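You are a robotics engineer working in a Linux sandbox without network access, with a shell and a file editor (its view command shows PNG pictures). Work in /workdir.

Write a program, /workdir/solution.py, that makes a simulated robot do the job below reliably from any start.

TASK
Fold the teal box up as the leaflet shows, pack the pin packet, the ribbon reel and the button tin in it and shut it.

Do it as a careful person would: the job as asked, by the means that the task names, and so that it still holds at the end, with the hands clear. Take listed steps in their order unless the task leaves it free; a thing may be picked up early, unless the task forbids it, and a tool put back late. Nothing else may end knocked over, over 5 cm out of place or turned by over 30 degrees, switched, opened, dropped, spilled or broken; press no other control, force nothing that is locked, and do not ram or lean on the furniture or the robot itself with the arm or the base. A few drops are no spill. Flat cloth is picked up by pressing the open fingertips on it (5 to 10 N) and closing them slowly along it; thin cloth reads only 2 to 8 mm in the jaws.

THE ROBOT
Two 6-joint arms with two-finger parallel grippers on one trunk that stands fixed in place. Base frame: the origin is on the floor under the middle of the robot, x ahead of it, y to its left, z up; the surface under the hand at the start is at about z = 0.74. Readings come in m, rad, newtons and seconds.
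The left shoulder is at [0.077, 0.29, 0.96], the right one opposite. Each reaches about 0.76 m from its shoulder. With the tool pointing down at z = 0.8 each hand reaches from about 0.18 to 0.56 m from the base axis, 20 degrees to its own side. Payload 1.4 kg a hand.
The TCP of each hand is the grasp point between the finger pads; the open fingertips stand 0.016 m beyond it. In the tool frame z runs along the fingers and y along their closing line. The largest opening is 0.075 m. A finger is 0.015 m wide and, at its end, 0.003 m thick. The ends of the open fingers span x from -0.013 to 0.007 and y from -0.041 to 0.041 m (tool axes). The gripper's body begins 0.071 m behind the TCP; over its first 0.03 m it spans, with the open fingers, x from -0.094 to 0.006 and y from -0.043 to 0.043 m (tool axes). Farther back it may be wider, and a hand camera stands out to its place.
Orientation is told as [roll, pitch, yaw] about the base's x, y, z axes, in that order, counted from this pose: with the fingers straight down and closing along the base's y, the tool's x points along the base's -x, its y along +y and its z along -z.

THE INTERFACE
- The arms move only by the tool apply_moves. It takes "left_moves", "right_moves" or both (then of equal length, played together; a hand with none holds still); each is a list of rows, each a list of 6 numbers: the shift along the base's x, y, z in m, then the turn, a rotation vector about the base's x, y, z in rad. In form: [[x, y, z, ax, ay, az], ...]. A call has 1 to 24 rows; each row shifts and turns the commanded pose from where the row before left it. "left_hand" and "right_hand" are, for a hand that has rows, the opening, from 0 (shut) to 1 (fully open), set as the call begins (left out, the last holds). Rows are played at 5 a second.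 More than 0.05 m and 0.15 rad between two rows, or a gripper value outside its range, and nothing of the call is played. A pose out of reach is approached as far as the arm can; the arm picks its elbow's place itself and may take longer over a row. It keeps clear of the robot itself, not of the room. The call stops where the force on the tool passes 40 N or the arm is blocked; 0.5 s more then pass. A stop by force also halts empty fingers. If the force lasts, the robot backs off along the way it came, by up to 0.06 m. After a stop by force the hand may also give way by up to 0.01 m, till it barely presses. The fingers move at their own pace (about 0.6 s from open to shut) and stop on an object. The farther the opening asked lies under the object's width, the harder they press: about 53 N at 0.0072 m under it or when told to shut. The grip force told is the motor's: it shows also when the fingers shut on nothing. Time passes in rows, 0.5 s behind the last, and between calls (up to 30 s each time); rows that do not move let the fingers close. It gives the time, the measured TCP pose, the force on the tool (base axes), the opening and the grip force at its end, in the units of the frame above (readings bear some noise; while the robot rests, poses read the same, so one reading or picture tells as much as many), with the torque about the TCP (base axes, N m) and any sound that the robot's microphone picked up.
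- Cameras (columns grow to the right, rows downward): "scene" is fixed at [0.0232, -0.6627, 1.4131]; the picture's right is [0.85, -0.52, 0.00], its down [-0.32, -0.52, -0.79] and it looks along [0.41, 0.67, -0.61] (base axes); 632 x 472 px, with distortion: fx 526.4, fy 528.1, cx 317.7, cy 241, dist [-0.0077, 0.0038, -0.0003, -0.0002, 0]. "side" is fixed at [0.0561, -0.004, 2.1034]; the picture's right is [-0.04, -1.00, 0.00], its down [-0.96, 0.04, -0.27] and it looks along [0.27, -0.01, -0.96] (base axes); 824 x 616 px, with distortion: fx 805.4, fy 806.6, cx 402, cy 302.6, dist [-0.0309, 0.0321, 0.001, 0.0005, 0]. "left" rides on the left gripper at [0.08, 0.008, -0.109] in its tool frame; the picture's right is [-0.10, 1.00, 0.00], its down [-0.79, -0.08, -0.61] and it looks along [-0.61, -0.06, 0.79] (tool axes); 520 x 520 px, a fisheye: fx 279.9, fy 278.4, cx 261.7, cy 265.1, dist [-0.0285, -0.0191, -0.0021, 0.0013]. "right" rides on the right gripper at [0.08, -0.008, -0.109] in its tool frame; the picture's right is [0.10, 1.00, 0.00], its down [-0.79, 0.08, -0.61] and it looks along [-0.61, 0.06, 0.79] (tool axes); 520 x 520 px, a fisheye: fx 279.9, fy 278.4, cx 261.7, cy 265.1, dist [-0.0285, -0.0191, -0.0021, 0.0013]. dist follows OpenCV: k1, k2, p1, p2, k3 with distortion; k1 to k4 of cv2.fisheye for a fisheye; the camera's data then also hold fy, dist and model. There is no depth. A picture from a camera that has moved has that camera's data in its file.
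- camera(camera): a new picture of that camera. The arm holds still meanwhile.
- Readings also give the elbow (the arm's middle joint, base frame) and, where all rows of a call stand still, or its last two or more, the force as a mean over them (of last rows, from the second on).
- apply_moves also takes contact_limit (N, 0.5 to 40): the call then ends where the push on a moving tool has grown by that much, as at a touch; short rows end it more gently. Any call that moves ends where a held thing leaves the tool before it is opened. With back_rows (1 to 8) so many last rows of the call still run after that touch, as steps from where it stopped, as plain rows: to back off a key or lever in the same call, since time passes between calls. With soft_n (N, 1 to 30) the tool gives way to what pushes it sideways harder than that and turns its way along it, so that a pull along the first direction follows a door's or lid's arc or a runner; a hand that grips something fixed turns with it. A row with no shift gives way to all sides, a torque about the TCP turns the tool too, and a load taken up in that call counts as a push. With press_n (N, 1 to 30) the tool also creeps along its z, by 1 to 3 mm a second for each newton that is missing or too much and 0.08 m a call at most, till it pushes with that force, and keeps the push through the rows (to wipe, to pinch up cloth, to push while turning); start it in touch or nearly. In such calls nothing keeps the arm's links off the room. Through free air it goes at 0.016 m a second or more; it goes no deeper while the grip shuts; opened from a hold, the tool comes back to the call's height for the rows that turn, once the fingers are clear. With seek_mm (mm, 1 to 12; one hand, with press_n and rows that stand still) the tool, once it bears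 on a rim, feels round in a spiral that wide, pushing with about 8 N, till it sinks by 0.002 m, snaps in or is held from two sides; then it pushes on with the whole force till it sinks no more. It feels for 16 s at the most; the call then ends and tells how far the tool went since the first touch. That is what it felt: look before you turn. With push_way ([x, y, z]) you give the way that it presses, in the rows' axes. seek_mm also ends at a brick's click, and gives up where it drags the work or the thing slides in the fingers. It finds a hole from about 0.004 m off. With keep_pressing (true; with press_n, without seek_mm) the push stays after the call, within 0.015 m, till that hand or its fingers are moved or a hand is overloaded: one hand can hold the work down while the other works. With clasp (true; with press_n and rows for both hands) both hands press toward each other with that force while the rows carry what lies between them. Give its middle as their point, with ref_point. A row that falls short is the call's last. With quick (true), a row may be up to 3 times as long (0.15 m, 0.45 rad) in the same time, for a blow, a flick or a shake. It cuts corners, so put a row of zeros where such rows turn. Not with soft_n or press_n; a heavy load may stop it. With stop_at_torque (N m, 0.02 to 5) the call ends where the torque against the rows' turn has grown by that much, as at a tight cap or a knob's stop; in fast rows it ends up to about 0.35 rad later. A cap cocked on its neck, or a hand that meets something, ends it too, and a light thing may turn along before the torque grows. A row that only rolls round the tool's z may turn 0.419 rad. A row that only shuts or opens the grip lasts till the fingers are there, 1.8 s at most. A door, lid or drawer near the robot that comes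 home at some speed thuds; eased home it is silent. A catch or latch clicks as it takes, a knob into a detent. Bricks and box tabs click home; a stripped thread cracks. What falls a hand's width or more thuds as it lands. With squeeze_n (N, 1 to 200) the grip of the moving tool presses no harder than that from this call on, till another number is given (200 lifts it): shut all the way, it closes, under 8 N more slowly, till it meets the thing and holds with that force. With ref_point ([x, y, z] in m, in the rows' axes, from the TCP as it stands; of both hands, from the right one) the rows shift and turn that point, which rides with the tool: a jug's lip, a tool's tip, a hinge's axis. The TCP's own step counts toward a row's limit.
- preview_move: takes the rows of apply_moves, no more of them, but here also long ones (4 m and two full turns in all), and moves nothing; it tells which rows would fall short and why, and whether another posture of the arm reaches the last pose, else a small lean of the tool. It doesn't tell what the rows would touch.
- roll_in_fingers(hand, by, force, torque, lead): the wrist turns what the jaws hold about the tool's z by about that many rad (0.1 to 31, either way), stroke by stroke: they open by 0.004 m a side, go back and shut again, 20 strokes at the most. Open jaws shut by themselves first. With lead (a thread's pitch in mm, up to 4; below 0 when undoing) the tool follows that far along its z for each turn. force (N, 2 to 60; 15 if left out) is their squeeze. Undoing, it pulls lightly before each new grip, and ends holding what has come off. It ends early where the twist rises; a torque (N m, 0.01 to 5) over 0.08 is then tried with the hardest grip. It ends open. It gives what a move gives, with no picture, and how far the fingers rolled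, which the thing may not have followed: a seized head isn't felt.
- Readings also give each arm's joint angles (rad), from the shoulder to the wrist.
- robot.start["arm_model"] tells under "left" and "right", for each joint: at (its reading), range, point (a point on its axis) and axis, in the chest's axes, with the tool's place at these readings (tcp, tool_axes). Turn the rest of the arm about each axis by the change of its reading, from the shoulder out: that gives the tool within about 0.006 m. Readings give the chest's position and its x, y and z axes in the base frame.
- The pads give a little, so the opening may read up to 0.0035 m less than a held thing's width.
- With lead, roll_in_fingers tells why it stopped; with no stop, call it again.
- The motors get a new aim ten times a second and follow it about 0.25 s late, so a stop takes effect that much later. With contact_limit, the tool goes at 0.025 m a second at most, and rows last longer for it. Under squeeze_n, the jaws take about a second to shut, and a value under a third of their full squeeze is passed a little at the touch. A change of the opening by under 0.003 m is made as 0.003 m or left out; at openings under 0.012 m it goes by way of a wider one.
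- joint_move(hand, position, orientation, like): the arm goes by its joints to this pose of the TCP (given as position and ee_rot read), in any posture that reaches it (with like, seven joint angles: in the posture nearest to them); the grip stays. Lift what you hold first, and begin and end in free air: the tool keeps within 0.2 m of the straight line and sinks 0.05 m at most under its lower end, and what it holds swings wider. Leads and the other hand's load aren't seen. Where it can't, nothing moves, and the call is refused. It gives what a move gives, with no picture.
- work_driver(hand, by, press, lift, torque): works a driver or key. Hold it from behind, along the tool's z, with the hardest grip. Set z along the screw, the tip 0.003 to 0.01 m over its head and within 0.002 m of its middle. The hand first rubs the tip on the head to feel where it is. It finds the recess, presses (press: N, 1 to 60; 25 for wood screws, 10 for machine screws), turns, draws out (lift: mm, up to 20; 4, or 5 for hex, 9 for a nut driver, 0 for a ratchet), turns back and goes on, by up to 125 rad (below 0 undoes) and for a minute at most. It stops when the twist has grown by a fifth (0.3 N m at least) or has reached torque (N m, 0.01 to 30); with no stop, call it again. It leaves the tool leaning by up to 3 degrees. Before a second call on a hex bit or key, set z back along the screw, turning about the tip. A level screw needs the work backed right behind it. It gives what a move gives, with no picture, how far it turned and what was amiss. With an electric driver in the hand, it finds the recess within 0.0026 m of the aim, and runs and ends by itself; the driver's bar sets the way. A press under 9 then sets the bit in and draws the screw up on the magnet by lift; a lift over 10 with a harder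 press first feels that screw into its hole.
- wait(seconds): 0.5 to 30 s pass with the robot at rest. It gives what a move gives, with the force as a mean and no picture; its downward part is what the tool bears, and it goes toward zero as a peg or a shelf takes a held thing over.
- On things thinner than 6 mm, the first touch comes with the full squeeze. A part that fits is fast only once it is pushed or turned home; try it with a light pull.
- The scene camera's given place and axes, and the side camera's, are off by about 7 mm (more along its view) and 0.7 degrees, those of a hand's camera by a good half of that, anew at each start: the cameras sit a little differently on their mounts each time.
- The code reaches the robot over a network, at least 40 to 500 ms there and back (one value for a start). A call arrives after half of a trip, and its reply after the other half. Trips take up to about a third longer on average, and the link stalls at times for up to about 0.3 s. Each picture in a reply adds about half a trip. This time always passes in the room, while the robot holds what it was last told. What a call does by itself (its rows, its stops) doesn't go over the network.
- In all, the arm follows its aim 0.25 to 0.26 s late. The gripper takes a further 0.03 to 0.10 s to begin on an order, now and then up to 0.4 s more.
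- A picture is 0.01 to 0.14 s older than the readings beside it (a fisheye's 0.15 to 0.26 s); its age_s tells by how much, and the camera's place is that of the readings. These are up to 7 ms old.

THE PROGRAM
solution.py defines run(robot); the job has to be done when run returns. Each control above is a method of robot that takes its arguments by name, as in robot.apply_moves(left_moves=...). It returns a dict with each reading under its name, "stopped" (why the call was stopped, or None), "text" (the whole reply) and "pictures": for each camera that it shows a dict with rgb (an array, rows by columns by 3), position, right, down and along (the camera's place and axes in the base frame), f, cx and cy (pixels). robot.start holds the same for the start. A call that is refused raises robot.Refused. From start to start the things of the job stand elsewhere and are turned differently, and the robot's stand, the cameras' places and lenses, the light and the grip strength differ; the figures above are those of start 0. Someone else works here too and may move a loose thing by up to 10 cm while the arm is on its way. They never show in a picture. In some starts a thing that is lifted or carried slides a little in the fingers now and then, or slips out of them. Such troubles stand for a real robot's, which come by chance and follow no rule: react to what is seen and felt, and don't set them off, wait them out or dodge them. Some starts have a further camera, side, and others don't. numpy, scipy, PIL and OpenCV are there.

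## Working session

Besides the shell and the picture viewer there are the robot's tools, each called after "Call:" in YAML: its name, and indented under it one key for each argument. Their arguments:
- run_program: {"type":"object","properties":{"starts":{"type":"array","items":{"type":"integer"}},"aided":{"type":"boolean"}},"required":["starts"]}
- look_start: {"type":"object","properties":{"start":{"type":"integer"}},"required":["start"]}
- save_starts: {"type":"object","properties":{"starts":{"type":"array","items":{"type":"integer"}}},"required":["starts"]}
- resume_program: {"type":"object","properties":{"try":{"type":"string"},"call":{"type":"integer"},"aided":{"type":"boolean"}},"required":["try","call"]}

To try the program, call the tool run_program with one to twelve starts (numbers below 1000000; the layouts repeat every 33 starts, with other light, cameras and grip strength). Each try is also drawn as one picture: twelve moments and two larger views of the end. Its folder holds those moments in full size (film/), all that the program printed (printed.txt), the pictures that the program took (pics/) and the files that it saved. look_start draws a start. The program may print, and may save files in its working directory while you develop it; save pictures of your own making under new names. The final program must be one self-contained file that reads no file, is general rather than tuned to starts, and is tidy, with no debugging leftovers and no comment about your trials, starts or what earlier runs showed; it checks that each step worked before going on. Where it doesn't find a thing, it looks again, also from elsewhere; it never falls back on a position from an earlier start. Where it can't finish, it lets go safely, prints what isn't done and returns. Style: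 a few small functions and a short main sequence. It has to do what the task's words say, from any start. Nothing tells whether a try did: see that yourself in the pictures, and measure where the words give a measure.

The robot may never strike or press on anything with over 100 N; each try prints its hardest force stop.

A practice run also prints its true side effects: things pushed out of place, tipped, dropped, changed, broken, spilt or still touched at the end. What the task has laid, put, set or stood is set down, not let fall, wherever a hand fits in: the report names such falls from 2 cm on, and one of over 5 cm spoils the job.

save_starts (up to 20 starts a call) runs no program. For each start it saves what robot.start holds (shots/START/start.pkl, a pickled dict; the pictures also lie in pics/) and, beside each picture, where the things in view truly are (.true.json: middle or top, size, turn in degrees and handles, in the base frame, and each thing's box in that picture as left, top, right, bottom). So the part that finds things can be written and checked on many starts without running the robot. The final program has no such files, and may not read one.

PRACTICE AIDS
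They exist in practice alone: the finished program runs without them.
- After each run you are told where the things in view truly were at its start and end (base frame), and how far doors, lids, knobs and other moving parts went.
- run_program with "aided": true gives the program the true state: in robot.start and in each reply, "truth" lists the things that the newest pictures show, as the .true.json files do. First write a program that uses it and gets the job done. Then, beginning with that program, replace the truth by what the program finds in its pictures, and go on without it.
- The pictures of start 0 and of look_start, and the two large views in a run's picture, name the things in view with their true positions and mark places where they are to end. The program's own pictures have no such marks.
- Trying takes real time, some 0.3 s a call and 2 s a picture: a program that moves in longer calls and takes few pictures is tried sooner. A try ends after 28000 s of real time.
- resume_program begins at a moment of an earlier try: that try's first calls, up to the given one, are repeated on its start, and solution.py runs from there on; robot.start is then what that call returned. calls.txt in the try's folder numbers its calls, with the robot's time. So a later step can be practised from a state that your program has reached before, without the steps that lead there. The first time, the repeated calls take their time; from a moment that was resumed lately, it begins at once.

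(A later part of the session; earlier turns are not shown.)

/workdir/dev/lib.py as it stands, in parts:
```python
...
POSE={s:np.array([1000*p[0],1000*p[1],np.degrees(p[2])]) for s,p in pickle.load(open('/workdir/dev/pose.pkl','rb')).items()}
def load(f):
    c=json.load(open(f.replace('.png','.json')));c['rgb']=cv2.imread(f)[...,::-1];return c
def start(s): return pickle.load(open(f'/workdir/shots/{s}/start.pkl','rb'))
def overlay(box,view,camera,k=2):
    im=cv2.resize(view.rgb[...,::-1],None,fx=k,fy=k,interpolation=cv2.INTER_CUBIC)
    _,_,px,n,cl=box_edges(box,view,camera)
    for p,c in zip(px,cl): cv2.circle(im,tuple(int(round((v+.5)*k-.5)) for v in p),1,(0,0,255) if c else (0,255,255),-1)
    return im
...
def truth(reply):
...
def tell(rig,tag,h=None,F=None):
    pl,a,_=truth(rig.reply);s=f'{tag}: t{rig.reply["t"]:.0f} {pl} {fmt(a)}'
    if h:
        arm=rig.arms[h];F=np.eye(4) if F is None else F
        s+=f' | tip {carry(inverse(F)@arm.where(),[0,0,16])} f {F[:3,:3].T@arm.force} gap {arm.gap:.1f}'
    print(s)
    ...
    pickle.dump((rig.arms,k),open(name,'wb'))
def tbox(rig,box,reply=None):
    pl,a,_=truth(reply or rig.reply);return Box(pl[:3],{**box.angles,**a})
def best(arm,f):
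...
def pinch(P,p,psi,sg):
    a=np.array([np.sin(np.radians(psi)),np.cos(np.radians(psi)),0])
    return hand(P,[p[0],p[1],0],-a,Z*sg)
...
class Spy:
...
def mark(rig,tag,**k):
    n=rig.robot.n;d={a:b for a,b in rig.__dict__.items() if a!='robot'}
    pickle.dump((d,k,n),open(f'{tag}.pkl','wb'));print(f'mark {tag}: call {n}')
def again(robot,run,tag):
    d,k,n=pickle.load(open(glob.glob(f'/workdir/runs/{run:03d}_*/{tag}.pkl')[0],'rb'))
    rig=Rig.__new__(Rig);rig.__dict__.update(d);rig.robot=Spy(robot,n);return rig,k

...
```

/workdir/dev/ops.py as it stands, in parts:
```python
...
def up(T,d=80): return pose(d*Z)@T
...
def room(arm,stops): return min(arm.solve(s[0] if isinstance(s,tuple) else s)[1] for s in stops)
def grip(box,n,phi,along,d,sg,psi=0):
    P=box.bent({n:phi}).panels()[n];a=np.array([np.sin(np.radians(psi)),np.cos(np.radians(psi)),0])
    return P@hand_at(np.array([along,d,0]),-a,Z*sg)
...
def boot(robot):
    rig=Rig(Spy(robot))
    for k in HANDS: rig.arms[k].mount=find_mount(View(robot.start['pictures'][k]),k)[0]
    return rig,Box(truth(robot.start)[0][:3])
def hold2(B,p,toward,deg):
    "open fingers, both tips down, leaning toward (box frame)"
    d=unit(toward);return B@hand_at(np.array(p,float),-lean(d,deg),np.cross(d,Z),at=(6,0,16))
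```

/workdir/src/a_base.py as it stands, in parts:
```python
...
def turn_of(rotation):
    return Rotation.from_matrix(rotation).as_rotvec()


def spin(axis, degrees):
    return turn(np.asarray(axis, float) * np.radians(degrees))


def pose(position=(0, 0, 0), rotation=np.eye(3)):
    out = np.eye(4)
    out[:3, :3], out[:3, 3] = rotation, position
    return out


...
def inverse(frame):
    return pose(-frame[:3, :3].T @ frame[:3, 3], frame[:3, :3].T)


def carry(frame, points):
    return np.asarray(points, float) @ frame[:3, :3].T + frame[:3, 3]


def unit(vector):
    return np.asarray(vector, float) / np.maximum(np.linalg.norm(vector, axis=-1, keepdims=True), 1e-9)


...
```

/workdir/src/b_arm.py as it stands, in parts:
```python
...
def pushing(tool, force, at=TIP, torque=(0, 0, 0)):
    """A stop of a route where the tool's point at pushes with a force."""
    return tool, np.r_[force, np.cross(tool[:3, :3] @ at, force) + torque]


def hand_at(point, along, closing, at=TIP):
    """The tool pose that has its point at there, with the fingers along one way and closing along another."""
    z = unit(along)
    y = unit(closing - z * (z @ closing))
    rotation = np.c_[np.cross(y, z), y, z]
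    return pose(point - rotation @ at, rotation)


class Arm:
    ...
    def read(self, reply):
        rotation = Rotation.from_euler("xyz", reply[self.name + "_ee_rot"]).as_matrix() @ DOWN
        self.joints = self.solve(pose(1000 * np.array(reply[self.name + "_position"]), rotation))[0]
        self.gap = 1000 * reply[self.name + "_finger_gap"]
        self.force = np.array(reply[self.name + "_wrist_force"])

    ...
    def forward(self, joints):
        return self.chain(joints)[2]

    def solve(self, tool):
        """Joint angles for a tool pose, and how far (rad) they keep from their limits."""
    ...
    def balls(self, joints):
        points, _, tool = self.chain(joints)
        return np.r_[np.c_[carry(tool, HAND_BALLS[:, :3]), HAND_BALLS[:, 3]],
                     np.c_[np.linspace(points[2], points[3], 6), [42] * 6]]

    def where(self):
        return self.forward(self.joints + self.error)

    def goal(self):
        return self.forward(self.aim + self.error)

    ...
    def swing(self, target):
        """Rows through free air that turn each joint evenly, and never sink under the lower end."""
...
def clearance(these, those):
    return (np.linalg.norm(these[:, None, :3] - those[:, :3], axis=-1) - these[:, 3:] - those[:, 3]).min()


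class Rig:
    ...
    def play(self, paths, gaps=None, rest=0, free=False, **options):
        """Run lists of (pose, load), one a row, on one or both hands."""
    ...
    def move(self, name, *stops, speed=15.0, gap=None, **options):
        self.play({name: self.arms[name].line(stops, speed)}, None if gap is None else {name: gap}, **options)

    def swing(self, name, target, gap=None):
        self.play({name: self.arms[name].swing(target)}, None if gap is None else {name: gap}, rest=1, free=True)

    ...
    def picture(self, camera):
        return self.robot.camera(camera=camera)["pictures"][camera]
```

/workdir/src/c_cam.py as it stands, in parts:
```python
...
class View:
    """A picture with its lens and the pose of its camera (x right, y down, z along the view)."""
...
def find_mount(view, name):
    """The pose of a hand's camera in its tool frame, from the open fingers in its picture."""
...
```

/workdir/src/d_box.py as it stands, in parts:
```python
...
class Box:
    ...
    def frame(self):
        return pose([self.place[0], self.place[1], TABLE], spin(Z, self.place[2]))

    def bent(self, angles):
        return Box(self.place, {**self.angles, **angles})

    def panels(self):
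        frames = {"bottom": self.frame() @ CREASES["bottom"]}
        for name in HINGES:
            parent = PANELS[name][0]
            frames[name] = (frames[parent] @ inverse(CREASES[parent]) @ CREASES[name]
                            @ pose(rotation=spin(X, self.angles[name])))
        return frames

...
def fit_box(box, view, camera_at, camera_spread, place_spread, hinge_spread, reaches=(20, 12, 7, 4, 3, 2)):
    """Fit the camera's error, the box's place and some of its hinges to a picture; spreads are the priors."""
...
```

Call:
run_program:
  starts: [26,8]
  aided: true

```text
start 26: the program ran to its end; ended at 45 s after 21 calls; force stops 0; side effects: notions right side is still touched; notions left side is still touched; picture: runs/025_start26/film.png
truly, at the start (base frame, m): teal box middle [0.429, -0.182, 0.741], turned -87.0 degrees; pin packet middle [0.438, 0.128, 0.756], turned -87.0 degrees; teal box inside top [0.431, -0.182, 0.743], turned -87.0 degrees; ribbon reel middle [0.363, 0.122, 0.756], turned 90.0 degrees; button tin middle [0.287, 0.131, 0.756], turned -98.0 degrees; teal box left front ear middle [0.323, -0.085, 0.741], turned to -0.0 degrees (shut 90.0, open 0.0); goods tray middle [0.363, 0.127, 0.745], turned -90.0 degrees; teal box wall top middle [0.306, -0.189, 0.741], turned to -0.0 degrees (shut 90.0, open 0.0); teal box front wall middle [0.331, -0.188, 0.741], turned to -0.0 degrees (shut 90.0, open 0.0); teal box inner wall middle [0.282, -0.191, 0.741], turned to 0.0 degrees (shut 90.0, open 0.0); teal box left side middle [0.423, -0.079, 0.741], turned to 0.0 degrees (shut 90.0, open 0.0); teal box right front ear middle [0.335, -0.291, 0.741], turned to -0.0 degrees (shut 90.0, open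 0.0); teal box right side middle [0.435, -0.285, 0.741], turned to 0.0 degrees (shut 90.0, open 0.0); teal box left back ear middle [0.521, -0.074, 0.741], turned to 0.0 degrees (shut 90.0, open 0.0); teal box back wall middle [0.527, -0.177, 0.741], turned to -0.0 degrees (shut 90.0, open 0.0); teal box right back ear middle [0.533, -0.28, 0.741], turned to 0.0 degrees (shut 90.0, open 0.0)
truly, at the end (base frame, m): teal box middle [0.429, -0.182, 0.746], turned -87.0 degrees; pin packet middle [0.438, 0.128, 0.756], turned -87.0 degrees; teal box inside top [0.431, -0.182, 0.748], turned -87.0 degrees; ribbon reel middle [0.363, 0.122, 0.756], turned 90.0 degrees; button tin middle [0.287, 0.131, 0.756], turned -98.0 degrees; teal box left side middle [0.424, -0.079, 0.741], turned to 3.4 degrees (shut 90.0, open 0.0); teal box right side middle [0.435, -0.282, 0.763], turned to 29.1 degrees (shut 90.0, open 0.0); teal box right front ear middle [0.335, -0.287, 0.763], turned to -0.0 degrees (shut 90.0, open 0.0); teal box left front ear middle [0.323, -0.085, 0.742], turned to 0.1 degrees (shut 90.0, open 0.0); teal box left back ear middle [0.521, -0.074, 0.742], turned to 0.2 degrees (shut 90.0, open 0.0); teal box front wall middle [0.331, -0.188, 0.747], turned to 0.7 degrees (shut 90.0, open 0.0); teal box right back ear middle [0.532, -0.276, 0.763], turned to 0.0 degrees (shut 90.0, open 0.0); teal box wall top middle [0.306, -0.189, 0.747], turned to -0.0 degrees (shut 90.0, open 0.0); teal box back wall middle [0.527, -0.177, 0.747], turned to 0.4 degrees (shut 90.0, open 0.0); teal box inner wall middle [0.282, -0.19, 0.747], turned to -0.0 degrees (shut 90.0, open 0.0); teal box left lid wing middle [0.618, -0.078, 0.743], turned to 1.4 degrees (shut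 90.0, open 0.0)
truly, parts that move: teal box left front ear turns from 90 (shut) to 0 (open) degrees: -0 at the start, -0 to 0.1 on the way, 0.1 at the end; teal box wall top turns from 90 (shut) to 0 (open) degrees: -0 at the start, -0 to -0 on the way, -0 at the end; teal box front wall turns from 90 (shut) to 0 (open) degrees: -0 at the start, -0 to 0.7 on the way, 0.7 at the end; teal box inner wall turns from 90 (shut) to 0 (open) degrees: 0 at the start, 0 to 0 on the way, -0 at the end; teal box left side turns from 90 (shut) to 0 (open) degrees: 0 at the start, -0.1 to 5.2 on the way, 3.4 at the end; teal box right front ear turns from 90 (shut) to 0 (open) degrees: -0 at the start, -0 to -0 on the way, -0 at the end; teal box right side turns from 90 (shut) to 0 (open) degrees: 0 at the start, 0 to 29.1 on the way, 29.1 at the end; teal box left back ear turns from 90 (shut) to 0 (open) degrees: 0 at the start, 0 to 0.2 on the way, 0.2 at the end
(array([-0.7,  0.9,  1.4,  0.3,  0.4,  0.7]), np.float64(1.1124393695398422))
calib left 209 [ 37.6  29.8 -39.1  68.1  17.3   1.8] [ 5.4 16.9 -7.3]
calib right 108 [-15.7 -12.1  15.3 -25.  -21.7  17.5] [ 3.6 -2.1  1.4]
down: t21 [ 429. -182.  -87.  741.    0.] 
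    A [ 7.1 72.6 -1.3] B [17.5 -4.1  4.4] f [ 0.8 -0.2  7.5] z 0.5
push: t23 [ 429. -182.  -87.  741.    0.] 
    A [-0.8 71.8 -0.5] B [ 9.2 -5.   5. ] f [7.  0.4 0.6] z 0.5
lift: t26 [ 429. -182.  -87.  749.    5.] B2 LS5 RS2
    A [-2.2 73.7 18. ] B [10.8 -1.6  4.8] f [ 5.1  1.7 -0.1] z 17.5
over: t28 [ 429. -182.  -87.  749.    5.] B2 LS5 RS2
    A [ 8.8 73.2 19.2] B [ 1.1 -2.4  3.5] f [5.9 1.2 0. ] z 17.5
roll: t31 [ 429. -182.  -87.  748.    5.] LS4 RS2
    A [ 7.9 68.2 46.8] B [-0.8  4.   4.1] f [ 4.   1.1 -0.8] z 15.5
yaw: t36 [ 429. -182.  -87.  749.    5.] B2 LS5 RS2
    A [-71.    0.2  62.3] B [-15.7  -0.4   7.8] f [ 0.7 -1.4 -0.6] z 16.5
under: t37 [ 429. -182.  -87.  748.    4.] LS4 RS2
    A [-61.6  -4.3  70.4] B [-16.5  -3.6   7.3] f [ 0.  -1.3 -0.2] z 14.5
shut: t45 [ 429. -182.  -87.  746.    3.] LS3 RS29 | tip [ 96.5 -34.7  23.7] f [-4.4 -0.1  0.9] gap 2.6
mark pinch: call 21

start 8: the program ran to its end; ended at 46 s after 21 calls; force stops 0; side effects: notions right side is still touched; notions left side is still touched; picture: runs/025_start8/film.png
truly, at the start (base frame, m): teal box middle [0.409, -0.145, 0.741], turned -89.0 degrees; pin packet middle [0.428, 0.155, 0.756], turned 138.0 degrees; teal box inside top [0.41, -0.145, 0.743], turned -89.0 degrees; ribbon reel middle [0.477, 0.212, 0.756], turned -45.0 degrees; button tin middle [0.538, 0.259, 0.756], turned 127.0 degrees; teal box left front ear middle [0.307, -0.043, 0.741], turned to -0.0 degrees (shut 90.0, open 0.0); teal box inner wall middle [0.261, -0.147, 0.741], turned to 0.0 degrees (shut 90.0, open 0.0); teal box wall top middle [0.286, -0.146, 0.741], turned to -0.0 degrees (shut 90.0, open 0.0); teal box front wall middle [0.31, -0.146, 0.741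], turned to -0.0 degrees (shut 90.0, open 0.0); teal box left side middle [0.408, -0.042, 0.741], turned to 0.0 degrees (shut 90.0, open 0.0); teal box right front ear middle [0.31, -0.249, 0.741], turned to -0.0 degrees (shut 90.0, open 0.0); goods tray middle [0.481, 0.208, 0.745], turned 135.0 degrees; teal box right side middle [0.41, -0.248, 0.741], turned to 0.0 degrees (shut 90.0, open 0.0); teal box left back ear middle [0.505, -0.041, 0.741], turned to 0.0 degrees (shut 90.0, open 0.0); teal box back wall middle [0.507, -0.144, 0.741], turned to -0.0 degrees (shut 90.0, open 0.0); teal box right back ear middle [0.507, -0.247, 0.741], turned to 0.0 degrees (shut 90.0, open 0.0)
truly, at the end (base frame, m): teal box middle [0.409, -0.146, 0.748], turned -90.0 degrees; pin packet middle [0.428, 0.155, 0.756], turned 138.0 degrees; teal box inside top [0.411, -0.146, 0.749], turned -90.0 degrees; ribbon reel middle [0.477, 0.212, 0.756], turned -45.0 degrees; button tin middle [0.538, 0.259, 0.756], turned 127.0 degrees; teal box left side middle [0.408, -0.043, 0.741], turned to 4.4 degrees (shut 90.0, open 0.0); teal box right side middle [0.41, -0.248, 0.761], turned to 14.7 degrees (shut 90.0, open 0.0); teal box right front ear middle [0.31, -0.248, 0.761], turned to 0.0 degrees (shut 90.0, open 0.0); teal box left front ear middle [0.308, -0.044, 0.742], turned to 0.1 degrees (shut 90.0, open 0.0); teal box left back ear middle [0.506, -0.043, 0.742], turned to 0.4 degrees (shut 90.0, open 0.0); teal box front wall middle [0.311, -0.147, 0.748], turned to 0.5 degrees (shut 90.0, open 0.0); teal box right back ear middle [0.507, -0.247, 0.761], turned to 0.0 degrees (shut 90.0, open 0.0); teal box wall top middle [0.286, -0.147, 0.748], turned to -0.0 degrees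 (shut 90.0, open 0.0); teal box back wall middle [0.507, -0.145, 0.748], turned to 0.6 degrees (shut 90.0, open 0.0); teal box inner wall middle [0.261, -0.147, 0.749], turned to -0.0 degrees (shut 90.0, open 0.0); teal box left lid wing middle [0.602, -0.051, 0.743], turned to 1.5 degrees (shut 90.0, open 0.0)
truly, parts that move: teal box left front ear turns from 90 (shut) to 0 (open) degrees: -0 at the start, -0 to 0.1 on the way, 0.1 at the end; teal box inner wall turns from 90 (shut) to 0 (open) degrees: 0 at the start, 0 to 0 on the way, -0 at the end; teal box wall top turns from 90 (shut) to 0 (open) degrees: -0 at the start, -0 to -0 on the way, -0 at the end; teal box front wall turns from 90 (shut) to 0 (open) degrees: -0 at the start, -0 to 0.5 on the way, 0.5 at the end; teal box left side turns from 90 (shut) to 0 (open) degrees: 0 at the start, -0.1 to 4.8 on the way, 4.4 at the end; teal box right front ear turns from 90 (shut) to 0 (open) degrees: -0 at the start, -0 to -0 on the way, 0 at the end; teal box right side turns from 90 (shut) to 0 (open) degrees: 0 at the start, 0 to 14.7 on the way, 14.7 at the end; teal box left back ear turns from 90 (shut) to 0 (open) degrees: 0 at the start, 0 to 0.4 on the way, 0.4 at the end
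(array([-0.7,  0.8,  1.6,  0.3,  0.5,  0.8]), np.float64(1.079968096557287))
calib left 220 [ 31.4  39.  -54.5  82.4  -5.4  -9.6] [ 5.4 15.9 -8.6]
calib right 110 [  7.6 -37.2  46.4 -71.   -6.1 -79.2] [3.  3.1 3.1]
down: t22 [ 409. -146.  -89.  741.    0.] 
    A [ 7.2 71.5  0.4] B [17.4 -5.2  6.3] f [ 0.8 -1.   7.6] z 0.5
push: t24 [ 409. -146.  -89.  741.    0.] 
    A [ 1.3 69.8  0.7] B [10.3 -7.1  7. ] f [ 4.8 -1.4  3.3] z 0.5
lift: t27 [ 409. -146.  -89.  748.    5.] B2 LS5
    A [-1.6 72.1 17.8] B [11.1 -3.3  4.6] f [ 5.2  1.7 -0.3] z 16.5
over: t29 [ 409. -146.  -89.  748.    5.] B2 LS5 RS2
    A [ 8.3 71.2 18.5] B [ 0.9 -4.5  3.2] f [6.2 0.1 0.3] z 15.5
roll: t32 [ 409. -146.  -89.  746.    3.] LS3 RS2
    A [ 8.4 65.3 42. ] B [-0.3  0.5  0.1] f [3.8 0.2 0.7] z 10.5
yaw: t37 [ 409. -146.  -89.  747.    4.] LS4 RS2
    A [-70.1   1.2  62. ] B [-15.4   0.1   7. ] f [ 1.8 -1.7  0.1] z 13.5
under: t39 [ 409. -146.  -90.  746.    4.] LS3 RS2
    A [-59.9  -2.6  70.4] B [-14.9  -1.7   7.1] f [-0.3 -1.2  0.3] z 11.5
shut: t46 [ 409. -146.  -90.  748.    5.] LS4 RS15 | tip [ 96.7 -32.2  22.4] f [-5.3  0.9  0.6] gap 8.7
mark pinch: call 21
```

```bash
cd /workdir; cat >> dev/ops.py <<'E'
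def shut(rig,h,gap=0,**o): rig.play({h:[(rig.arms[h].goal(),rig.arms[h].load)]},{h:gap},**o)
def pivot(box,n,beta): return box.panels()[n]@inverse(box.bent({n:beta}).panels()[n])
def back(T,d): return T@pose([0,0,-d])
PARK={'left':pose([250,200,960],DOWN),'right':pose([250,-400,960],DOWN)}
E
cat > solution.py <<'E'
import sys;sys.path.insert(0,'/workdir/dev')
from ops import *
def run(robot):
    rig,k=again(robot,25,'pinch') if 0 else (None,None)
    d,k,nn=pickle.load(open('/workdir/runs/025_start26/pinch.pkl','rb'));rig=Rig.__new__(Rig);rig.__dict__.update(d);rig.robot=Spy(robot,nn)
    box=k['box'];h='right';arm=rig.arms[h];L=rig.arms['left'];B=box.frame();n='right side';ax=-B[:3,1]
    G=lambda b,phi,m=0:pushing(pivot(box,'left side',b)@grip(box,n,phi,37,27,1),np.zeros(3),torque=m*ax)
    def seg(*w):
        w=np.array(w,float);return [G(*p) for a,b in zip(w,w[1:]) for p in np.linspace(a,b,5)[1:]]
    rig.move(h,*seg((3,35,100),(10,85,200),(50,135,250),(78,138,280)),speed=22,rest=1);tell(rig,'top',h,B)
    for p,m in ((146,400),(152,550)): rig.move(h,G(78,p,m),rest=3);tell(rig,f'more {p}',h,B)
    rig.robot.wait(seconds=30)
    rig.move(h,*seg((78,140,250),(40,85,0)),speed=22,rest=1);tell(rig,'down',h,B)
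    rig.move('left',back(L.goal(),70));rig.swing('left',PARK['left'])
    rig.move(h,*seg((40,85,0),(0,82,0)),speed=22,rest=1);tell(rig,'flat',h,B)
    shut(rig,h,30);rig.move(h,back(arm.goal(),70));tell(rig,'free');box=tbox(rig,box);mark(rig,'right',box=box)
    n='left side';B=box.frame();ax=B[:3,1]
    P=lambda phi,sg:grip(box,n,phi,-40,27,sg)
    for sg in (1,-1): print([round(float(arm.solve(P(p,sg))[1]),2) for p in range(40,155,10)])
    sg=max((1,-1),key=lambda s:arm.solve(P(100,s))[1]);a=box.angles[n]
    a0=next(p for p in range(int(a),95,5) if arm.solve(P(p,sg))[1]>0.1 and arm.solve(up(P(p,sg),50))[1]>0.05);print('a0',a0)
    T=pose((P(a,sg)-P(a0,sg))[:3,3]*[1,1,0]*0.5)@P(a0,sg)
    rig.swing(h,up(T,50),gap=50);rig.move(h,T,speed=12);shut(rig,h);tell(rig,'shut',h,B)
    arc=lambda a,b,m:[pushing(P(p,sg),-4*Z,torque=m*ax) for p in np.linspace(a,b,7)]
    rig.move(h,*arc(a0,142,280),speed=22,rest=1);tell(rig,'over',h,B)
    rig.robot.wait(seconds=30)
    rig.move(h,*arc(140,84,30),speed=22,rest=1);shut(rig,h,30);rig.move(h,back(arm.goal(),70));tell(rig,'free');box=tbox(rig,box);mark(rig,'sides',box=box)
E
```

```text
(no output)
```

Call:
resume_program:
  try: "025_start26"
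  call: 21
  aided: true

```text
start 26: the program crashed; ended at 45 s after 0 calls; force stops 0; side effects: notions right side is still touched; notions left side is still touched; picture: runs/026_start26/film.png
truly, at the start (base frame, m): teal box middle [0.429, -0.182, 0.741], turned -87.0 degrees; pin packet middle [0.438, 0.128, 0.756], turned -87.0 degrees; teal box inside top [0.431, -0.182, 0.743], turned -87.0 degrees; ribbon reel middle [0.363, 0.122, 0.756], turned 90.0 degrees; button tin middle [0.287, 0.131, 0.756], turned -98.0 degrees; teal box left front ear middle [0.323, -0.085, 0.741], turned to -0.0 degrees (shut 90.0, open 0.0); goods tray middle [0.363, 0.127, 0.745], turned -90.0 degrees; teal box wall top middle [0.306, -0.189, 0.741], turned to -0.0 degrees (shut 90.0, open 0.0); teal box front wall middle [0.331, -0.188, 0.741], turned to -0.0 degrees (shut 90.0, open 0.0); teal box inner wall middle [0.282, -0.191, 0.741], turned to 0.0 degrees (shut 90.0, open 0.0); teal box left side middle [0.423, -0.079, 0.741], turned to 0.0 degrees (shut 90.0, open 0.0); teal box right front ear middle [0.335, -0.291, 0.741], turned to -0.0 degrees (shut 90.0, open 0.0); teal box right side middle [0.435, -0.285, 0.741], turned to 0.0 degrees (shut 90.0, open 0.0); teal box left back ear middle [0.521, -0.074, 0.741], turned to 0.0 degrees (shut 90.0, open 0.0); teal box back wall middle [0.527, -0.177, 0.741], turned to -0.0 degrees (shut 90.0, open 0.0); teal box right back ear middle [0.533, -0.28, 0.741], turned to 0.0 degrees (shut 90.0, open 0.0)
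truly, at the end (base frame, m): teal box middle [0.429, -0.182, 0.746], turned -87.0 degrees; pin packet middle [0.438, 0.128, 0.756], turned -87.0 degrees; teal box inside top [0.431, -0.182, 0.748], turned -87.0 degrees; ribbon reel middle [0.363, 0.122, 0.756], turned 90.0 degrees; button tin middle [0.287, 0.131, 0.756], turned -98.0 degrees; teal box left side middle [0.424, -0.079, 0.741], turned to 3.4 degrees (shut 90.0, open 0.0); teal box right side middle [0.435, -0.282, 0.763], turned to 29.1 degrees (shut 90.0, open 0.0); teal box right front ear middle [0.335, -0.287, 0.763], turned to -0.0 degrees (shut 90.0, open 0.0); teal box left front ear middle [0.323, -0.085, 0.742], turned to 0.1 degrees (shut 90.0, open 0.0); teal box left back ear middle [0.521, -0.074, 0.742], turned to 0.2 degrees (shut 90.0, open 0.0); teal box front wall middle [0.331, -0.188, 0.747], turned to 0.7 degrees (shut 90.0, open 0.0); teal box right back ear middle [0.532, -0.276, 0.763], turned to 0.0 degrees (shut 90.0, open 0.0); teal box wall top middle [0.306, -0.189, 0.747], turned to -0.0 degrees (shut 90.0, open 0.0); teal box back wall middle [0.527, -0.177, 0.747], turned to 0.4 degrees (shut 90.0, open 0.0); teal box inner wall middle [0.282, -0.19, 0.747], turned to -0.0 degrees (shut 90.0, open 0.0); teal box left lid wing middle [0.618, -0.078, 0.743], turned to 1.4 degrees (shut 90.0, open 0.0)
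truly, parts that move: teal box left front ear turns from 90 (shut) to 0 (open) degrees: -0 at the start, -0 to 0.1 on the way, 0.1 at the end; teal box wall top turns from 90 (shut) to 0 (open) degrees: -0 at the start, -0 to -0 on the way, -0 at the end; teal box front wall turns from 90 (shut) to 0 (open) degrees: -0 at the start, -0 to 0.7 on the way, 0.7 at the end; teal box inner wall turns from 90 (shut) to 0 (open) degrees: 0 at the start, 0 to 0 on the way, -0 at the end; teal box left side turns from 90 (shut) to 0 (open) degrees: 0 at the start, -0.1 to 5.2 on the way, 3.4 at the end; teal box right front ear turns from 90 (shut) to 0 (open) degrees: -0 at the start, -0 to -0 on the way, -0 at the end; teal box right side turns from 90 (shut) to 0 (open) degrees: 0 at the start, 0 to 29.1 on the way, 29.1 at the end; teal box left back ear turns from 90 (shut) to 0 (open) degrees: 0 at the start, 0 to 0.2 on the way, 0.2 at the end
Traceback (most recent call last):
  File "solution.py", line 10, in run
    rig.move(h,*seg((3,35,100),(10,85,200),(50,135,250),(78,138,280)),speed=22,rest=1);tell(rig,'top',h,B)
    ~~~~~~~~^^^^^^^^^^^^^^^^^^^^^^^^^^^^^^^^^^^^^^^^^^^^^^^^^^^^^^^^^^^^^^^^^^^^^^^^^^
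  File "lib", line 237, in move
  File "lib", line 221, in play
  File "lib", line 157, in row
lib.Trouble: the right hand cannot reach [ 393. -203.  853.]
```

```bash
cd /workdir; cat > dev/dry.py <<'E'
"dry run of solution.py with a robot that just follows: python3 dev/dry.py [start]"
import sys,os,runpy;sys.path.insert(0,'/workdir/dev')
os.environ['DRY']='1'
from lib import *
import lib
class Fake:
    Refused=RuntimeError
    def __init__(s,n):
        s.start=start(n);s.start['truth']=json.load(open(glob.glob(f'/workdir/shots/{n}/**/*side.true.json',recursive=True)[0]));s.t=0;s.rig=None
    def reply(s):
        out={'t':s.t,'stopped':None,'text':'','truth':[]}
        for h,a in lib.RIGS[-1].arms.items():
            T=a.forward(a.aim);out[h+'_position']=T[:3,3]/1000;out[h+'_ee_rot']=Rotation.from_matrix(T[:3,:3]@DOWN).as_euler('xyz')
            out[h+'_finger_gap']=0.0027;out[h+'_wrist_force']=out[h+'_torque']=np.zeros(3)
        return out
    def apply_moves(s,**k):
        s.t+=0.2*len(k.get('left_moves') or k['right_moves'])+1;return s.reply()
    def wait(s,seconds): s.t+=seconds;return s.reply()
row=Arm.row;low=[9,999,999]
def spyrow(a,T,load):
    q,r=a.solve(T);o=[b for b in lib.RIGS[-1].arms.values() if b is not a][0];B=a.balls(q)
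    new=[r,clearance(B,o.balls(o.aim)),(B[:10,2]-B[:10,3]).min()-TABLE];low[:]=np.minimum(low,new)
    if r<-0.02: print('   JOINTS',a.name,(100*q).round(),r)
    return row(a,T,load)
Arm.row=spyrow
def dtell(rig,tag,*a): print(f'{tag}: t{rig.reply["t"]:.0f} room {low[0]:.2f} arms {low[1]:.0f} table {low[2]:.0f}');low[:]=[9,999,999]
lib.tell=dtell;lib.calib=lambda rig,h,box,hinges={}:box;lib.mark=lambda *a,**k:None;lib.look=lambda *a,**k:None
os.chdir('/tmp');runpy.run_path('/workdir/solution.py')['run'](Fake(int(sys.argv[1]) if len(sys.argv)>1 else 26))
E
python3 - <<'E'
import re
s=open('/workdir/dev/lib.py').read()
s=s.replace("""def tbox(rig,box,reply=None):
    pl,a,_=truth(reply or rig.reply);return Box(pl[:3],{**box.angles,**a})""","""def tbox(rig,box,guess={},place=None):
    pl,a,_=truth(rig.reply);return Box(pl[:3] if pl is not None else box.place if place is None else place,{**box.angles,**guess,**a})
RIGS=[]
def look(rig,h): rig.picture(h)""")
s=s.replace("glob.glob(f'/workdir/runs/{run:03d}_*/{tag}.pkl')[0]","sorted(glob.glob(f'/workdir/runs/{run:03d}_*/{tag}.pkl'))[0]")
s=s.replace("rig.robot=Spy(robot,n);return rig,k","rig.robot=Spy(robot,n);RIGS.append(rig);return rig,k")
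s=s.replace("if a!='robot'","if a not in('robot','reply')")
open('/workdir/dev/lib.py','w').write(s)
s=open('/workdir/dev/ops.py').read().replace("rig=Rig(Spy(robot))\n","rig=Rig(Spy(robot));RIGS.append(rig)\n");open('/workdir/dev/ops.py','w').write(s)
s=open('/workdir/solution.py').read().split('\n');s[3:5]=["    rig,k=again(robot,25,'pinch')"];s='\n'.join(s).replace("box=tbox(rig,box);mark(rig,'right'","box=tbox(rig,box,{'right side':80,'left side':42});mark(rig,'right'");open('/workdir/solution.py','w').write(s)
E
python3 dev/dry.py 2>&1 | tail -12
```

```text
  File "/workdir/dev/dry.py", line 28, in <module>
    os.chdir('/tmp');runpy.run_path('/workdir/solution.py')['run'](Fake(int(sys.argv[1]) if len(sys.argv)>1 else 26))
                     ~~~~~~~~~~~~~~~~~~~~~~~~~~~~~~~~~~~~~~~~~~~~~^^^^^^^^^^^^^^^^^^^^^^^^^^^^^^^^^^^^^^^^^^^^^^^^^^^
  File "/workdir/solution.py", line 9, in run
    rig.move(h,*seg((3,35,100),(10,85,200),(50,135,250),(78,138,280)),speed=22,rest=1);tell(rig,'top',h,B)
    ~~~~~~~~^^^^^^^^^^^^^^^^^^^^^^^^^^^^^^^^^^^^^^^^^^^^^^^^^^^^^^^^^^^^^^^^^^^^^^^^^^
  File "lib", line 237, in move
  File "lib", line 221, in play
  File "/workdir/dev/dry.py", line 24, in spyrow
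    return row(a,T,load)
  File "lib", line 157, in row
lib.Trouble: the right hand cannot reach [ 393. -203.  853.]
```

```bash
cd /workdir; python3 dev/dry.py 2>&1 | grep -a JOINT; cat > dev/t1.py <<'E'
import sys;sys.path.insert(0,'/workdir/dev')
from ops import *
R=Arm('right',start(0))
for z in (750,800,850,900,950,1000):
    print(z,[(r,round(float(R.solve(pose([60+r,-300,z],DOWN))[1]),2)) for r in range(200,520,50)])
print(R.solve(pose([393,-203,853],DOWN))[0]*100)
E
python3 dev/t1.py
```

```text
   JOINTS right [ 58. 106. 111. 164.  82.  82.] -0.10099213839237708
750 [(200, 0.58), (250, 0.8), (300, 1.03), (350, 0.9), (400, 0.75), (450, 0.55), (500, -0.17)]
800 [(200, 0.63), (250, 0.84), (300, 0.86), (350, 0.75), (400, 0.61), (450, 0.42), (500, -0.26)]
850 [(200, 0.72), (250, 0.74), (300, 0.68), (350, 0.59), (400, 0.46), (450, 0.26), (500, -0.41)]
900 [(200, 0.54), (250, 0.53), (300, 0.49), (350, 0.41), (400, 0.28), (450, 0.04), (500, -0.65)]
950 [(200, 0.33), (250, 0.34), (300, 0.3), (350, 0.22), (400, 0.08), (450, -0.25), (500, -0.96)]
1000 [(200, 0.13), (250, 0.14), (300, 0.1), (350, 0.01), (400, -0.2), (450, -0.59), (500, -1.34)]
[ 25.2  53.7 165.4  95.1  -0.   25.2]
```

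```bash
cd /workdir; python3 - <<'E'
s=open('/workdir/solution.py').read().split('\n')
i=next(k for k,l in enumerate(s) if "'top'" in l);j=next(k for k,l in enumerate(s) if "'flat'" in l)
s[i:j+1]="""    rig.move(h,*seg((3,33,50),(30,20,0),(78,15,0)),speed=22,rest=1);tell(rig,'top',h,B)
    rig.move(h,*seg((78,15,0),(45,20,0)),speed=22,rest=1);tell(rig,'down',h,B)
    rig.move('left',back(L.goal(),70));rig.swing('left',PARK['left'])
    rig.move(h,*seg((45,20,0),(0,50,150)),speed=22,rest=1);tell(rig,'flat',h,B)
    arc=lambda a,b,m:[pushing(G(0,p)[0],-4*Z,torque=m*ax) for p in np.linspace(a,b,7)]
    rig.move(h,*arc(50,136,250),speed=22,rest=1);tell(rig,'over',h,B)
    rig.move(h,pushing(G(0,138)[0],-4*Z,torque=500*ax),rest=3);tell(rig,'more',h,B)
    rig.robot.wait(seconds=30)
    rig.move(h,*arc(136,84,30),speed=22,rest=1)""".split('\n')
open('/workdir/solution.py','w').write('\n'.join(s))
E
python3 dev/dry.py 2>&1 | grep -av '^ *File\|\^\^' | tail -12
```

```text
top: t4 room 0.18 arms 27 table 31
down: t7 room 0.24 arms 45 table 183
flat: t16 room 0.30 arms 119 table 43
over: t20 room 0.44 arms 227 table 31
more: t22 room 0.41 arms 223 table 27
free: t59 room 0.44 arms 227 table 31
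[-0.07, -0.13, -0.24, -0.34, -0.44, -0.53, -0.62, -0.7, -0.79, -0.88, -0.98, -1.07]
[-0.42, -0.11, 0.19, 0.41, 0.59, 0.73, 0.86, 0.96, 1.02, 0.84, 0.66, 0.49]
a0 62
shut: t65 room 0.08 arms 114 table 63
over: t69 room 0.24 arms 123 table 19
free: t106 room 0.42 arms 181 table 23
```

Call:
resume_program:
  try: "025_start26"
  call: 21
  aided: true

```text
start 26: the program ran to its end; ended at 151 s after 19 calls; force stops 0; side effects: none; picture: runs/027_start26/film.png
truly, at the start (base frame, m): teal box middle [0.429, -0.182, 0.741], turned -87.0 degrees; pin packet middle [0.438, 0.128, 0.756], turned -87.0 degrees; teal box inside top [0.431, -0.182, 0.743], turned -87.0 degrees; ribbon reel middle [0.363, 0.122, 0.756], turned 90.0 degrees; button tin middle [0.287, 0.131, 0.756], turned -98.0 degrees; teal box left front ear middle [0.323, -0.085, 0.741], turned to -0.0 degrees (shut 90.0, open 0.0); goods tray middle [0.363, 0.127, 0.745], turned -90.0 degrees; teal box wall top middle [0.306, -0.189, 0.741], turned to -0.0 degrees (shut 90.0, open 0.0); teal box front wall middle [0.331, -0.188, 0.741], turned to -0.0 degrees (shut 90.0, open 0.0); teal box inner wall middle [0.282, -0.191, 0.741], turned to 0.0 degrees (shut 90.0, open 0.0); teal box left side middle [0.423, -0.079, 0.741], turned to 0.0 degrees (shut 90.0, open 0.0); teal box right front ear middle [0.335, -0.291, 0.741], turned to -0.0 degrees (shut 90.0, open 0.0); teal box right side middle [0.435, -0.285, 0.741], turned to 0.0 degrees (shut 90.0, open 0.0); teal box left back ear middle [0.521, -0.074, 0.741], turned to 0.0 degrees (shut 90.0, open 0.0); teal box back wall middle [0.527, -0.177, 0.741], turned to -0.0 degrees (shut 90.0, open 0.0); teal box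 right back ear middle [0.533, -0.28, 0.741], turned to 0.0 degrees (shut 90.0, open 0.0)
truly, at the end (base frame, m): teal box middle [0.429, -0.199, 0.741], turned -82.0 degrees; pin packet middle [0.438, 0.128, 0.756], turned -87.0 degrees; teal box inside top [0.43, -0.199, 0.743], turned -82.0 degrees; ribbon reel middle [0.363, 0.122, 0.756], turned 90.0 degrees; button tin middle [0.287, 0.131, 0.756], turned -98.0 degrees; teal box left side middle [0.414, -0.098, 0.747], turned to 15.1 degrees (shut 90.0, open 0.0); teal box left front ear middle [0.315, -0.112, 0.747], turned to 0.6 degrees (shut 90.0, open 0.0); teal box front wall middle [0.331, -0.213, 0.742], turned to 0.3 degrees (shut 90.0, open 0.0); teal box left back ear middle [0.511, -0.085, 0.747], turned to 0.2 degrees (shut 90.0, open 0.0); teal box wall top middle [0.307, -0.216, 0.742], turned to -0.0 degrees (shut 90.0, open 0.0); teal box inner wall middle [0.282, -0.22, 0.742], turned to -0.0 degrees (shut 90.0, open 0.0); teal box back wall middle [0.526, -0.186, 0.741], turned to 0.0 degrees (shut 90.0, open 0.0); teal box right side middle [0.44, -0.283, 0.763], turned to 81.3 degrees (shut 90.0, open 0.0); teal box right front ear middle [0.341, -0.298, 0.763], turned to -1.1 degrees (shut 90.0, open 0.0); goods tray middle [0.363, 0.127, 0.745], turned -90.0 degrees; teal box right back ear middle [0.537, -0.27, 0.763], turned to -1.1 degrees (shut 90.0, open 0.0)
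truly, parts that move: teal box left front ear turns from 90 (shut) to 0 (open) degrees: -0 at the start, -0 to 0.7 on the way, 0.6 at the end; teal box wall top turns from 90 (shut) to 0 (open) degrees: -0 at the start, -0 to -0 on the way, -0 at the end; teal box front wall turns from 90 (shut) to 0 (open) degrees: -0 at the start, -0 to 0.8 on the way, 0.3 at the end; teal box inner wall turns from 90 (shut) to 0 (open) degrees: 0 at the start, 0 to 0 on the way, -0 at the end; teal box left side turns from 90 (shut) to 0 (open) degrees: 0 at the start, 0 to 44.8 on the way, 15.1 at the end; teal box right front ear turns from 90 (shut) to 0 (open) degrees: -0 at the start, -3.1 to -0 on the way, -1.1 at the end; teal box right side turns from 90 (shut) to 0 (open) degrees: 0 at the start, 0 to 136.8 on the way, 81.3 at the end; teal box left back ear turns from 90 (shut) to 0 (open) degrees: 0 at the start, 0 to 0.2 on the way, 0.2 at the end
top: t48 [ 425. -121.  -88.  839.   72.] B12 LS45 LW4 RS23 | tip [-35.6 -33.8 193.1] f [ 4.1 -0.5  3.1] gap 2.5
down: t51 [ 427. -161.  -87.  802.   44.] B12 LS40 LW4 RS21 | tip [ 45.2 -36.1 133.9] f [-1.4  1.3 -0.7] gap 2.5
flat: t60 [ 426. -185.  -85.  745.    2.] LS21 RS46 | tip [ 96.4 -36.8  22.5] f [-1.  -1.3  2.2] gap 2.6
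over: t64 [ 427. -166.  -86.  742.    0.] LS20 RS134 | tip [ 57.5 -34.5  17.6] f [ 0.2 -0.8  2.9] gap 2.5
more: t66 [ 426. -168.  -87.  742.    0.] LS20 RS136 RF-2 RB-2 | tip [ 58.8 -35.4  17.6] f [-0.2 -1.1  4.4] gap 2.6
free: t104 [ 426. -185.  -86.  742.    0.] LS20 RS82
mark right: call 32
[-0.03, -0.14, -0.25, -0.35, -0.45, -0.55, -0.64, -0.73, -0.82, -0.92, -1.03, -1.01]
[-0.41, -0.03, 0.24, 0.44, 0.61, 0.75, 0.86, 0.96, 1.02, 0.84, 0.66, 0.49]
a0 60
shut: t109 [ 426. -187.  -86.  742.    0.] LS20 RS81 | tip [-108.3  -40.4   26. ] f [-0.9 -0.5  0.3] gap 0.0
over: t113 [ 429. -199.  -82.  742.    0.] LS15 RS81 | tip [-55.4 -41.4   6.4] f [-0.2 -1.1  1.3] gap 0.0
free: t150 [ 429. -199.  -82.  741.    0.] LS15 RS81
mark sides: call 40
```

```bash
cd /workdir; ls runs/025_start26/pics runs/027*/film; cat > dev/t1.py <<'E'
import sys;sys.path.insert(0,'/workdir/dev')
from ops import *
st=start(26);box=Box(POSE[26]);L=Arm('left',st);L.mount,e=find_mount(View(st['pictures']['left']),'left');print(e,L.mount[:3,3])
f=sorted(glob.glob('runs/025_start26/pics/*left.png'))[-1];v=View(load(f));m2,e=find_mount(v,'left');print(e,m2[:3,3],1000*turn_of(m2[:3,:3]@L.mount[:3,:3].T))
given=inverse(L.where())@View(st['pictures']['left']).pose;print('given',given[:3,3],1000*turn_of(given[:3,:3]@L.mount[:3,:3].T))
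T=v.pose@inverse(given);q=L.solve(T)[0]
b,x,n,d=fit_box(box,v,lambda x:L.forward(q+x)@L.mount,[0.04]*6,[0.01]*3,{});print(1000*x,n,1000*d,carry(L.forward(q+x),TIP)-carry(T,TIP),1000*turn_of(L.forward(q+x)[:3,:3]@T[:3,:3].T))
cv2.imwrite('view/a.png',np.hstack([overlay(box,v,L.forward(q)@L.mount,1.5),overlay(b,v,L.forward(q+x)@L.mount,1.5)]))
E
python3 dev/t1.py
```

```text
runs/025_start26/pics:
000_left.json
000_left.png
000_right.json
000_right.png
000_scene.json
000_scene.png
000_side.json
000_side.png
004_left.json
004_left.png
011_right.json
011_right.png

runs/027_start26/film:
00_39s.png
01_45s.png
02_51s.png
03_51s.png
04_58s.png
05_64s.png
06_97s.png
07_104s.png
08_109s.png
09_109s.png
10_144s.png
11_151s.png
0.19211814879451533 [  76.     7.6 -101. ]
0.20649128003448441 [  76.2    7.6 -100.9] [-0.5 -1.8  0.5]
given [  80.3    7.7 -108.6] [-3.  -0.6 -0.8]
[ 37.4  29.2 -38.   74.1  15.6  -5.8] 211 [ 1.4  2.5  4.9  4.4  1.9  3.  10.  10.  10. ] [ 4.  18.2 -8. ] [31.2 62.4 35.9]
```

View /workdir/view/a.png

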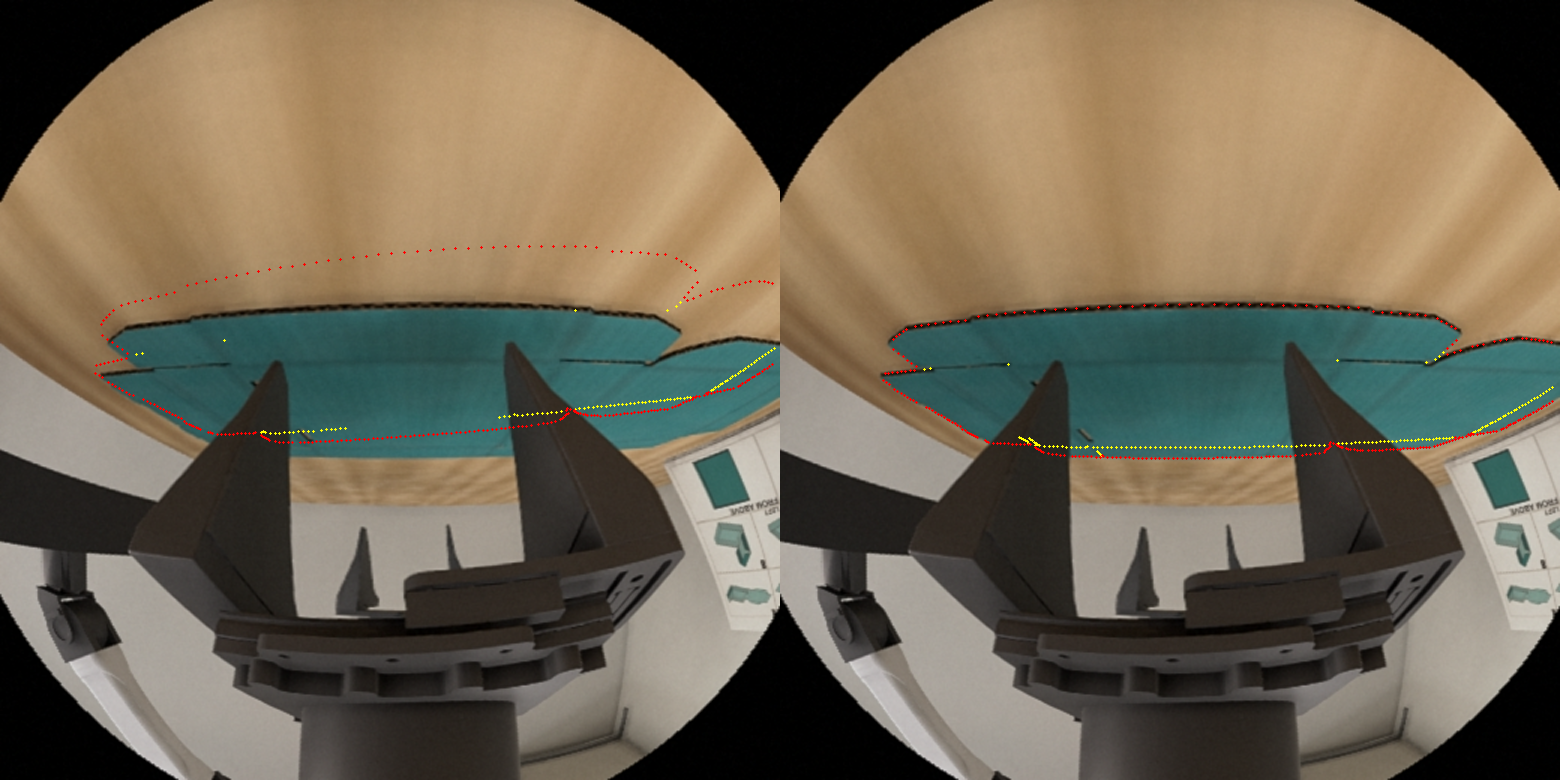

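```bash
cd /workdir; cat >> dev/ops.py <<'E'
def easiest(arm,options): return max(options,key=lambda st:room(arm,st))
def carry_box(rig,box,goal,n,along=0,phi=88,mid=None):
    h='right';arm=rig.arms[h];pts=[box.place]+([np.array(mid)] if mid else [])+[np.array(goal,float)]
    way=[Box(p,box.angles) for a,b in zip(pts,pts[1:]) for p in np.linspace(a,b,7)]
    st=easiest(arm,[[grip(b,n,phi,along,20,sg) for b in way] for sg in (1,-1)])
    rig.swing(h,up(st[0],60),gap=40);rig.move(h,st[0],speed=12);shut(rig,h)
    rig.move(h,*[up(T,3) for T in st],st[-1],speed=25,rest=1);shut(rig,h,35);rig.move(h,up(st[-1],70))
def ear_grip(box,n,eps,sg,side=86):
    P=box.bent({PANELS[n][0]:side,n:eps}).panels()[n];s=-np.sign(P[2,0])
    return P@hand_at(np.array([3*s,42,0]),X*s,Z*sg),P[:3,0]
def fold_ear(rig,box,n,top=150,wait=0):
    h='right';arm=rig.arms[h];a=box.angles[n]
    reach=lambda sg:next((e-5 for e in range(int(a),top+5,5) if arm.solve(ear_grip(box,n,e,sg)[0])[1]<0.05),top)
    sg=max((1,-1),key=reach);b=reach(sg);G=lambda e:ear_grip(box,n,e,sg)
    rig.swing(h,up(G(a)[0],60),gap=30);rig.move(h,G(a)[0],speed=12);shut(rig,h);g=arm.gap
    arc=lambda a,b,m:[pushing(G(e)[0],np.zeros(3),torque=m*G(e)[1]) for e in np.linspace(a,b,9)]
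    rig.move(h,*arc(a,b,230),speed=25,rest=2);tell(rig,f'{n} to {b} gap {g:.1f}')
    if wait: rig.robot.wait(seconds=wait)
    rig.move(h,*arc(b,b*0.58,20),speed=25);shut(rig,h,25);rig.move(h,up(arm.goal(),60));tell(rig,' free')
    return tbox(rig,box,{n:b*0.55})
def press_on(rig,box,p,deg,F=12,h='left'):
    L=rig.arms[h];w=carry(box.frame(),[p[0],p[1],3]);d=unit((L.base-w)*[1,1,0]);T=hold2(np.eye(4),w,d,deg)
    rig.swing(h,up(T,70),gap=75);rig.move(h,T,pushing(T,-F*Z,(6,0,16)),speed=12)
def leave(rig,h='left'):
    L=rig.arms[h];rig.move(h,up(back(L.goal(),30),50));rig.swing(h,PARK[h])
E
cat > solution.py <<'E'
import sys;sys.path.insert(0,'/workdir/dev')
from ops import *
def run(robot):
    rig,k=again(robot,25,'pinch')
    box=k['box'];h='right';arm=rig.arms[h];L=rig.arms['left'];B=box.frame();n='right side';ax=-B[:3,1]
    G=lambda b,phi,f=0:pushing(pivot(box,'left side',b)@grip(box,n,phi,37,22,1),-f*B[:3,:3]@spin(Y,-b)@X)
    def seg(*w):
        w=np.array(w,float);return [G(*p) for a,b in zip(w,w[1:]) for p in np.linspace(a,b,5)[1:]]
    rig.move('left',pushing(hold2(B,[-94,0,3],-X,38),-15*Z+5*B[:3,0],(6,0,16)));rig.move('left',pushing(hold2(B,[-94,0,3],-X,38),-15*Z,(6,0,16)));tell(rig,'L','left',B)
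    rig.move(h,*seg((3,33,0),(30,20,3),(80,12,5)),speed=22,rest=1);tell(rig,'top',h,B)
    rig.move(h,*seg((80,12,5),(42,20,1)),speed=22,rest=1)
    leave(rig)
    rig.move(h,*seg((42,20,1),(0,50,0)),speed=22,rest=1);tell(rig,'flat',h,B)
    arc=lambda a,b,m:[pushing(G(0,p)[0],-4*Z,torque=m*ax) for p in np.linspace(a,b,7)]
    rig.move(h,*arc(50,138,300),speed=22,rest=1);tell(rig,'over',h,B)
    rig.robot.wait(seconds=30)
    rig.move(h,*arc(136,84,30),speed=22,rest=1)
    shut(rig,h,30);rig.move(h,back(arm.goal(),70));tell(rig,'free');box=tbox(rig,box,{'right side':80,'left side':38});mark(rig,'right',box=box)
    n='left side';B=box.frame();ax=B[:3,1];sg=-1
    P=lambda phi,d=25:grip(box,n,phi,-40,d,sg)
    a=box.angles[n];a0=next(p for p in range(int(a),95,2) if arm.solve(P(p))[1]>0.1 and arm.solve(up(P(p),50))[1]>0.05);print('a0',a0)
    T=pose(carry(P(a,24),TIP)-carry(P(a0),TIP))@P(a0)
    rig.swing(h,up(T,50),gap=50);rig.move(h,T,speed=12);shut(rig,h);tell(rig,'shut',h,B)
    arc=lambda a,b,m:[pushing(P(p),-4*Z,torque=m*ax) for p in np.linspace(a,b,7)]
    rig.move(h,*arc(a0,138,300),speed=22,rest=1);tell(rig,'over',h,B)
    rig.robot.wait(seconds=30)
    rig.move(h,*arc(136,84,30),speed=22,rest=1);shut(rig,h,30);rig.move(h,back(arm.goal(),70));tell(rig,'free');box=tbox(rig,box,{n:82});mark(rig,'sides',box=box)
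    goal=(405,-350,-32)
    carry_box(rig,box,goal,'right side',-30);tell(rig,'carried');box=tbox(rig,box,place=goal)
    press_on(rig,box,(-10,245),40);tell(rig,'held');box=tbox(rig,box);mark(rig,'held',box=box)
    for n,w in (('right front ear',0),('left front ear',15),('right back ear',0),('left back ear',0)): box=fold_ear(rig,box,n,wait=w)
    mark(rig,'ears',box=box)
E
python3 dev/dry.py 2>&1 | grep -av '^ *File\|\^\^' | tail -22
```

```text
[22] 
L: t3 room 1.08 arms 188 table 35
top: t7 room 0.20 arms 27 table 30
flat: t19 room 0.27 arms 45 table 39
over: t23 room 0.43 arms 227 table 24
free: t60 room 0.46 arms 230 table 28
a0 60
shut: t66 room 0.06 arms 110 table 52
over: t70 room 0.20 arms 121 table 26
free: t107 room 0.43 arms 182 table 30
carried: t120 room 0.37 arms 223 table 87
held: t127 room 0.22 arms 69 table 30
right front ear to 150 gap 2.7: t141 room 0.40 arms 98 table 84
 free: t147 room 0.49 arms 109 table 84
left front ear to 150 gap 2.7: t165 room 0.50 arms 97 table 84
 free: t186 room 0.82 arms 97 table 87
right back ear to 60 gap 2.7: t196 room 0.07 arms -9 table 84
 free: t202 room 0.09 arms -9 table 87
left back ear to 150 gap 2.7: t217 room 0.41 arms -35 table 84
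 free: t224 room 0.53 arms 18 table 87
```

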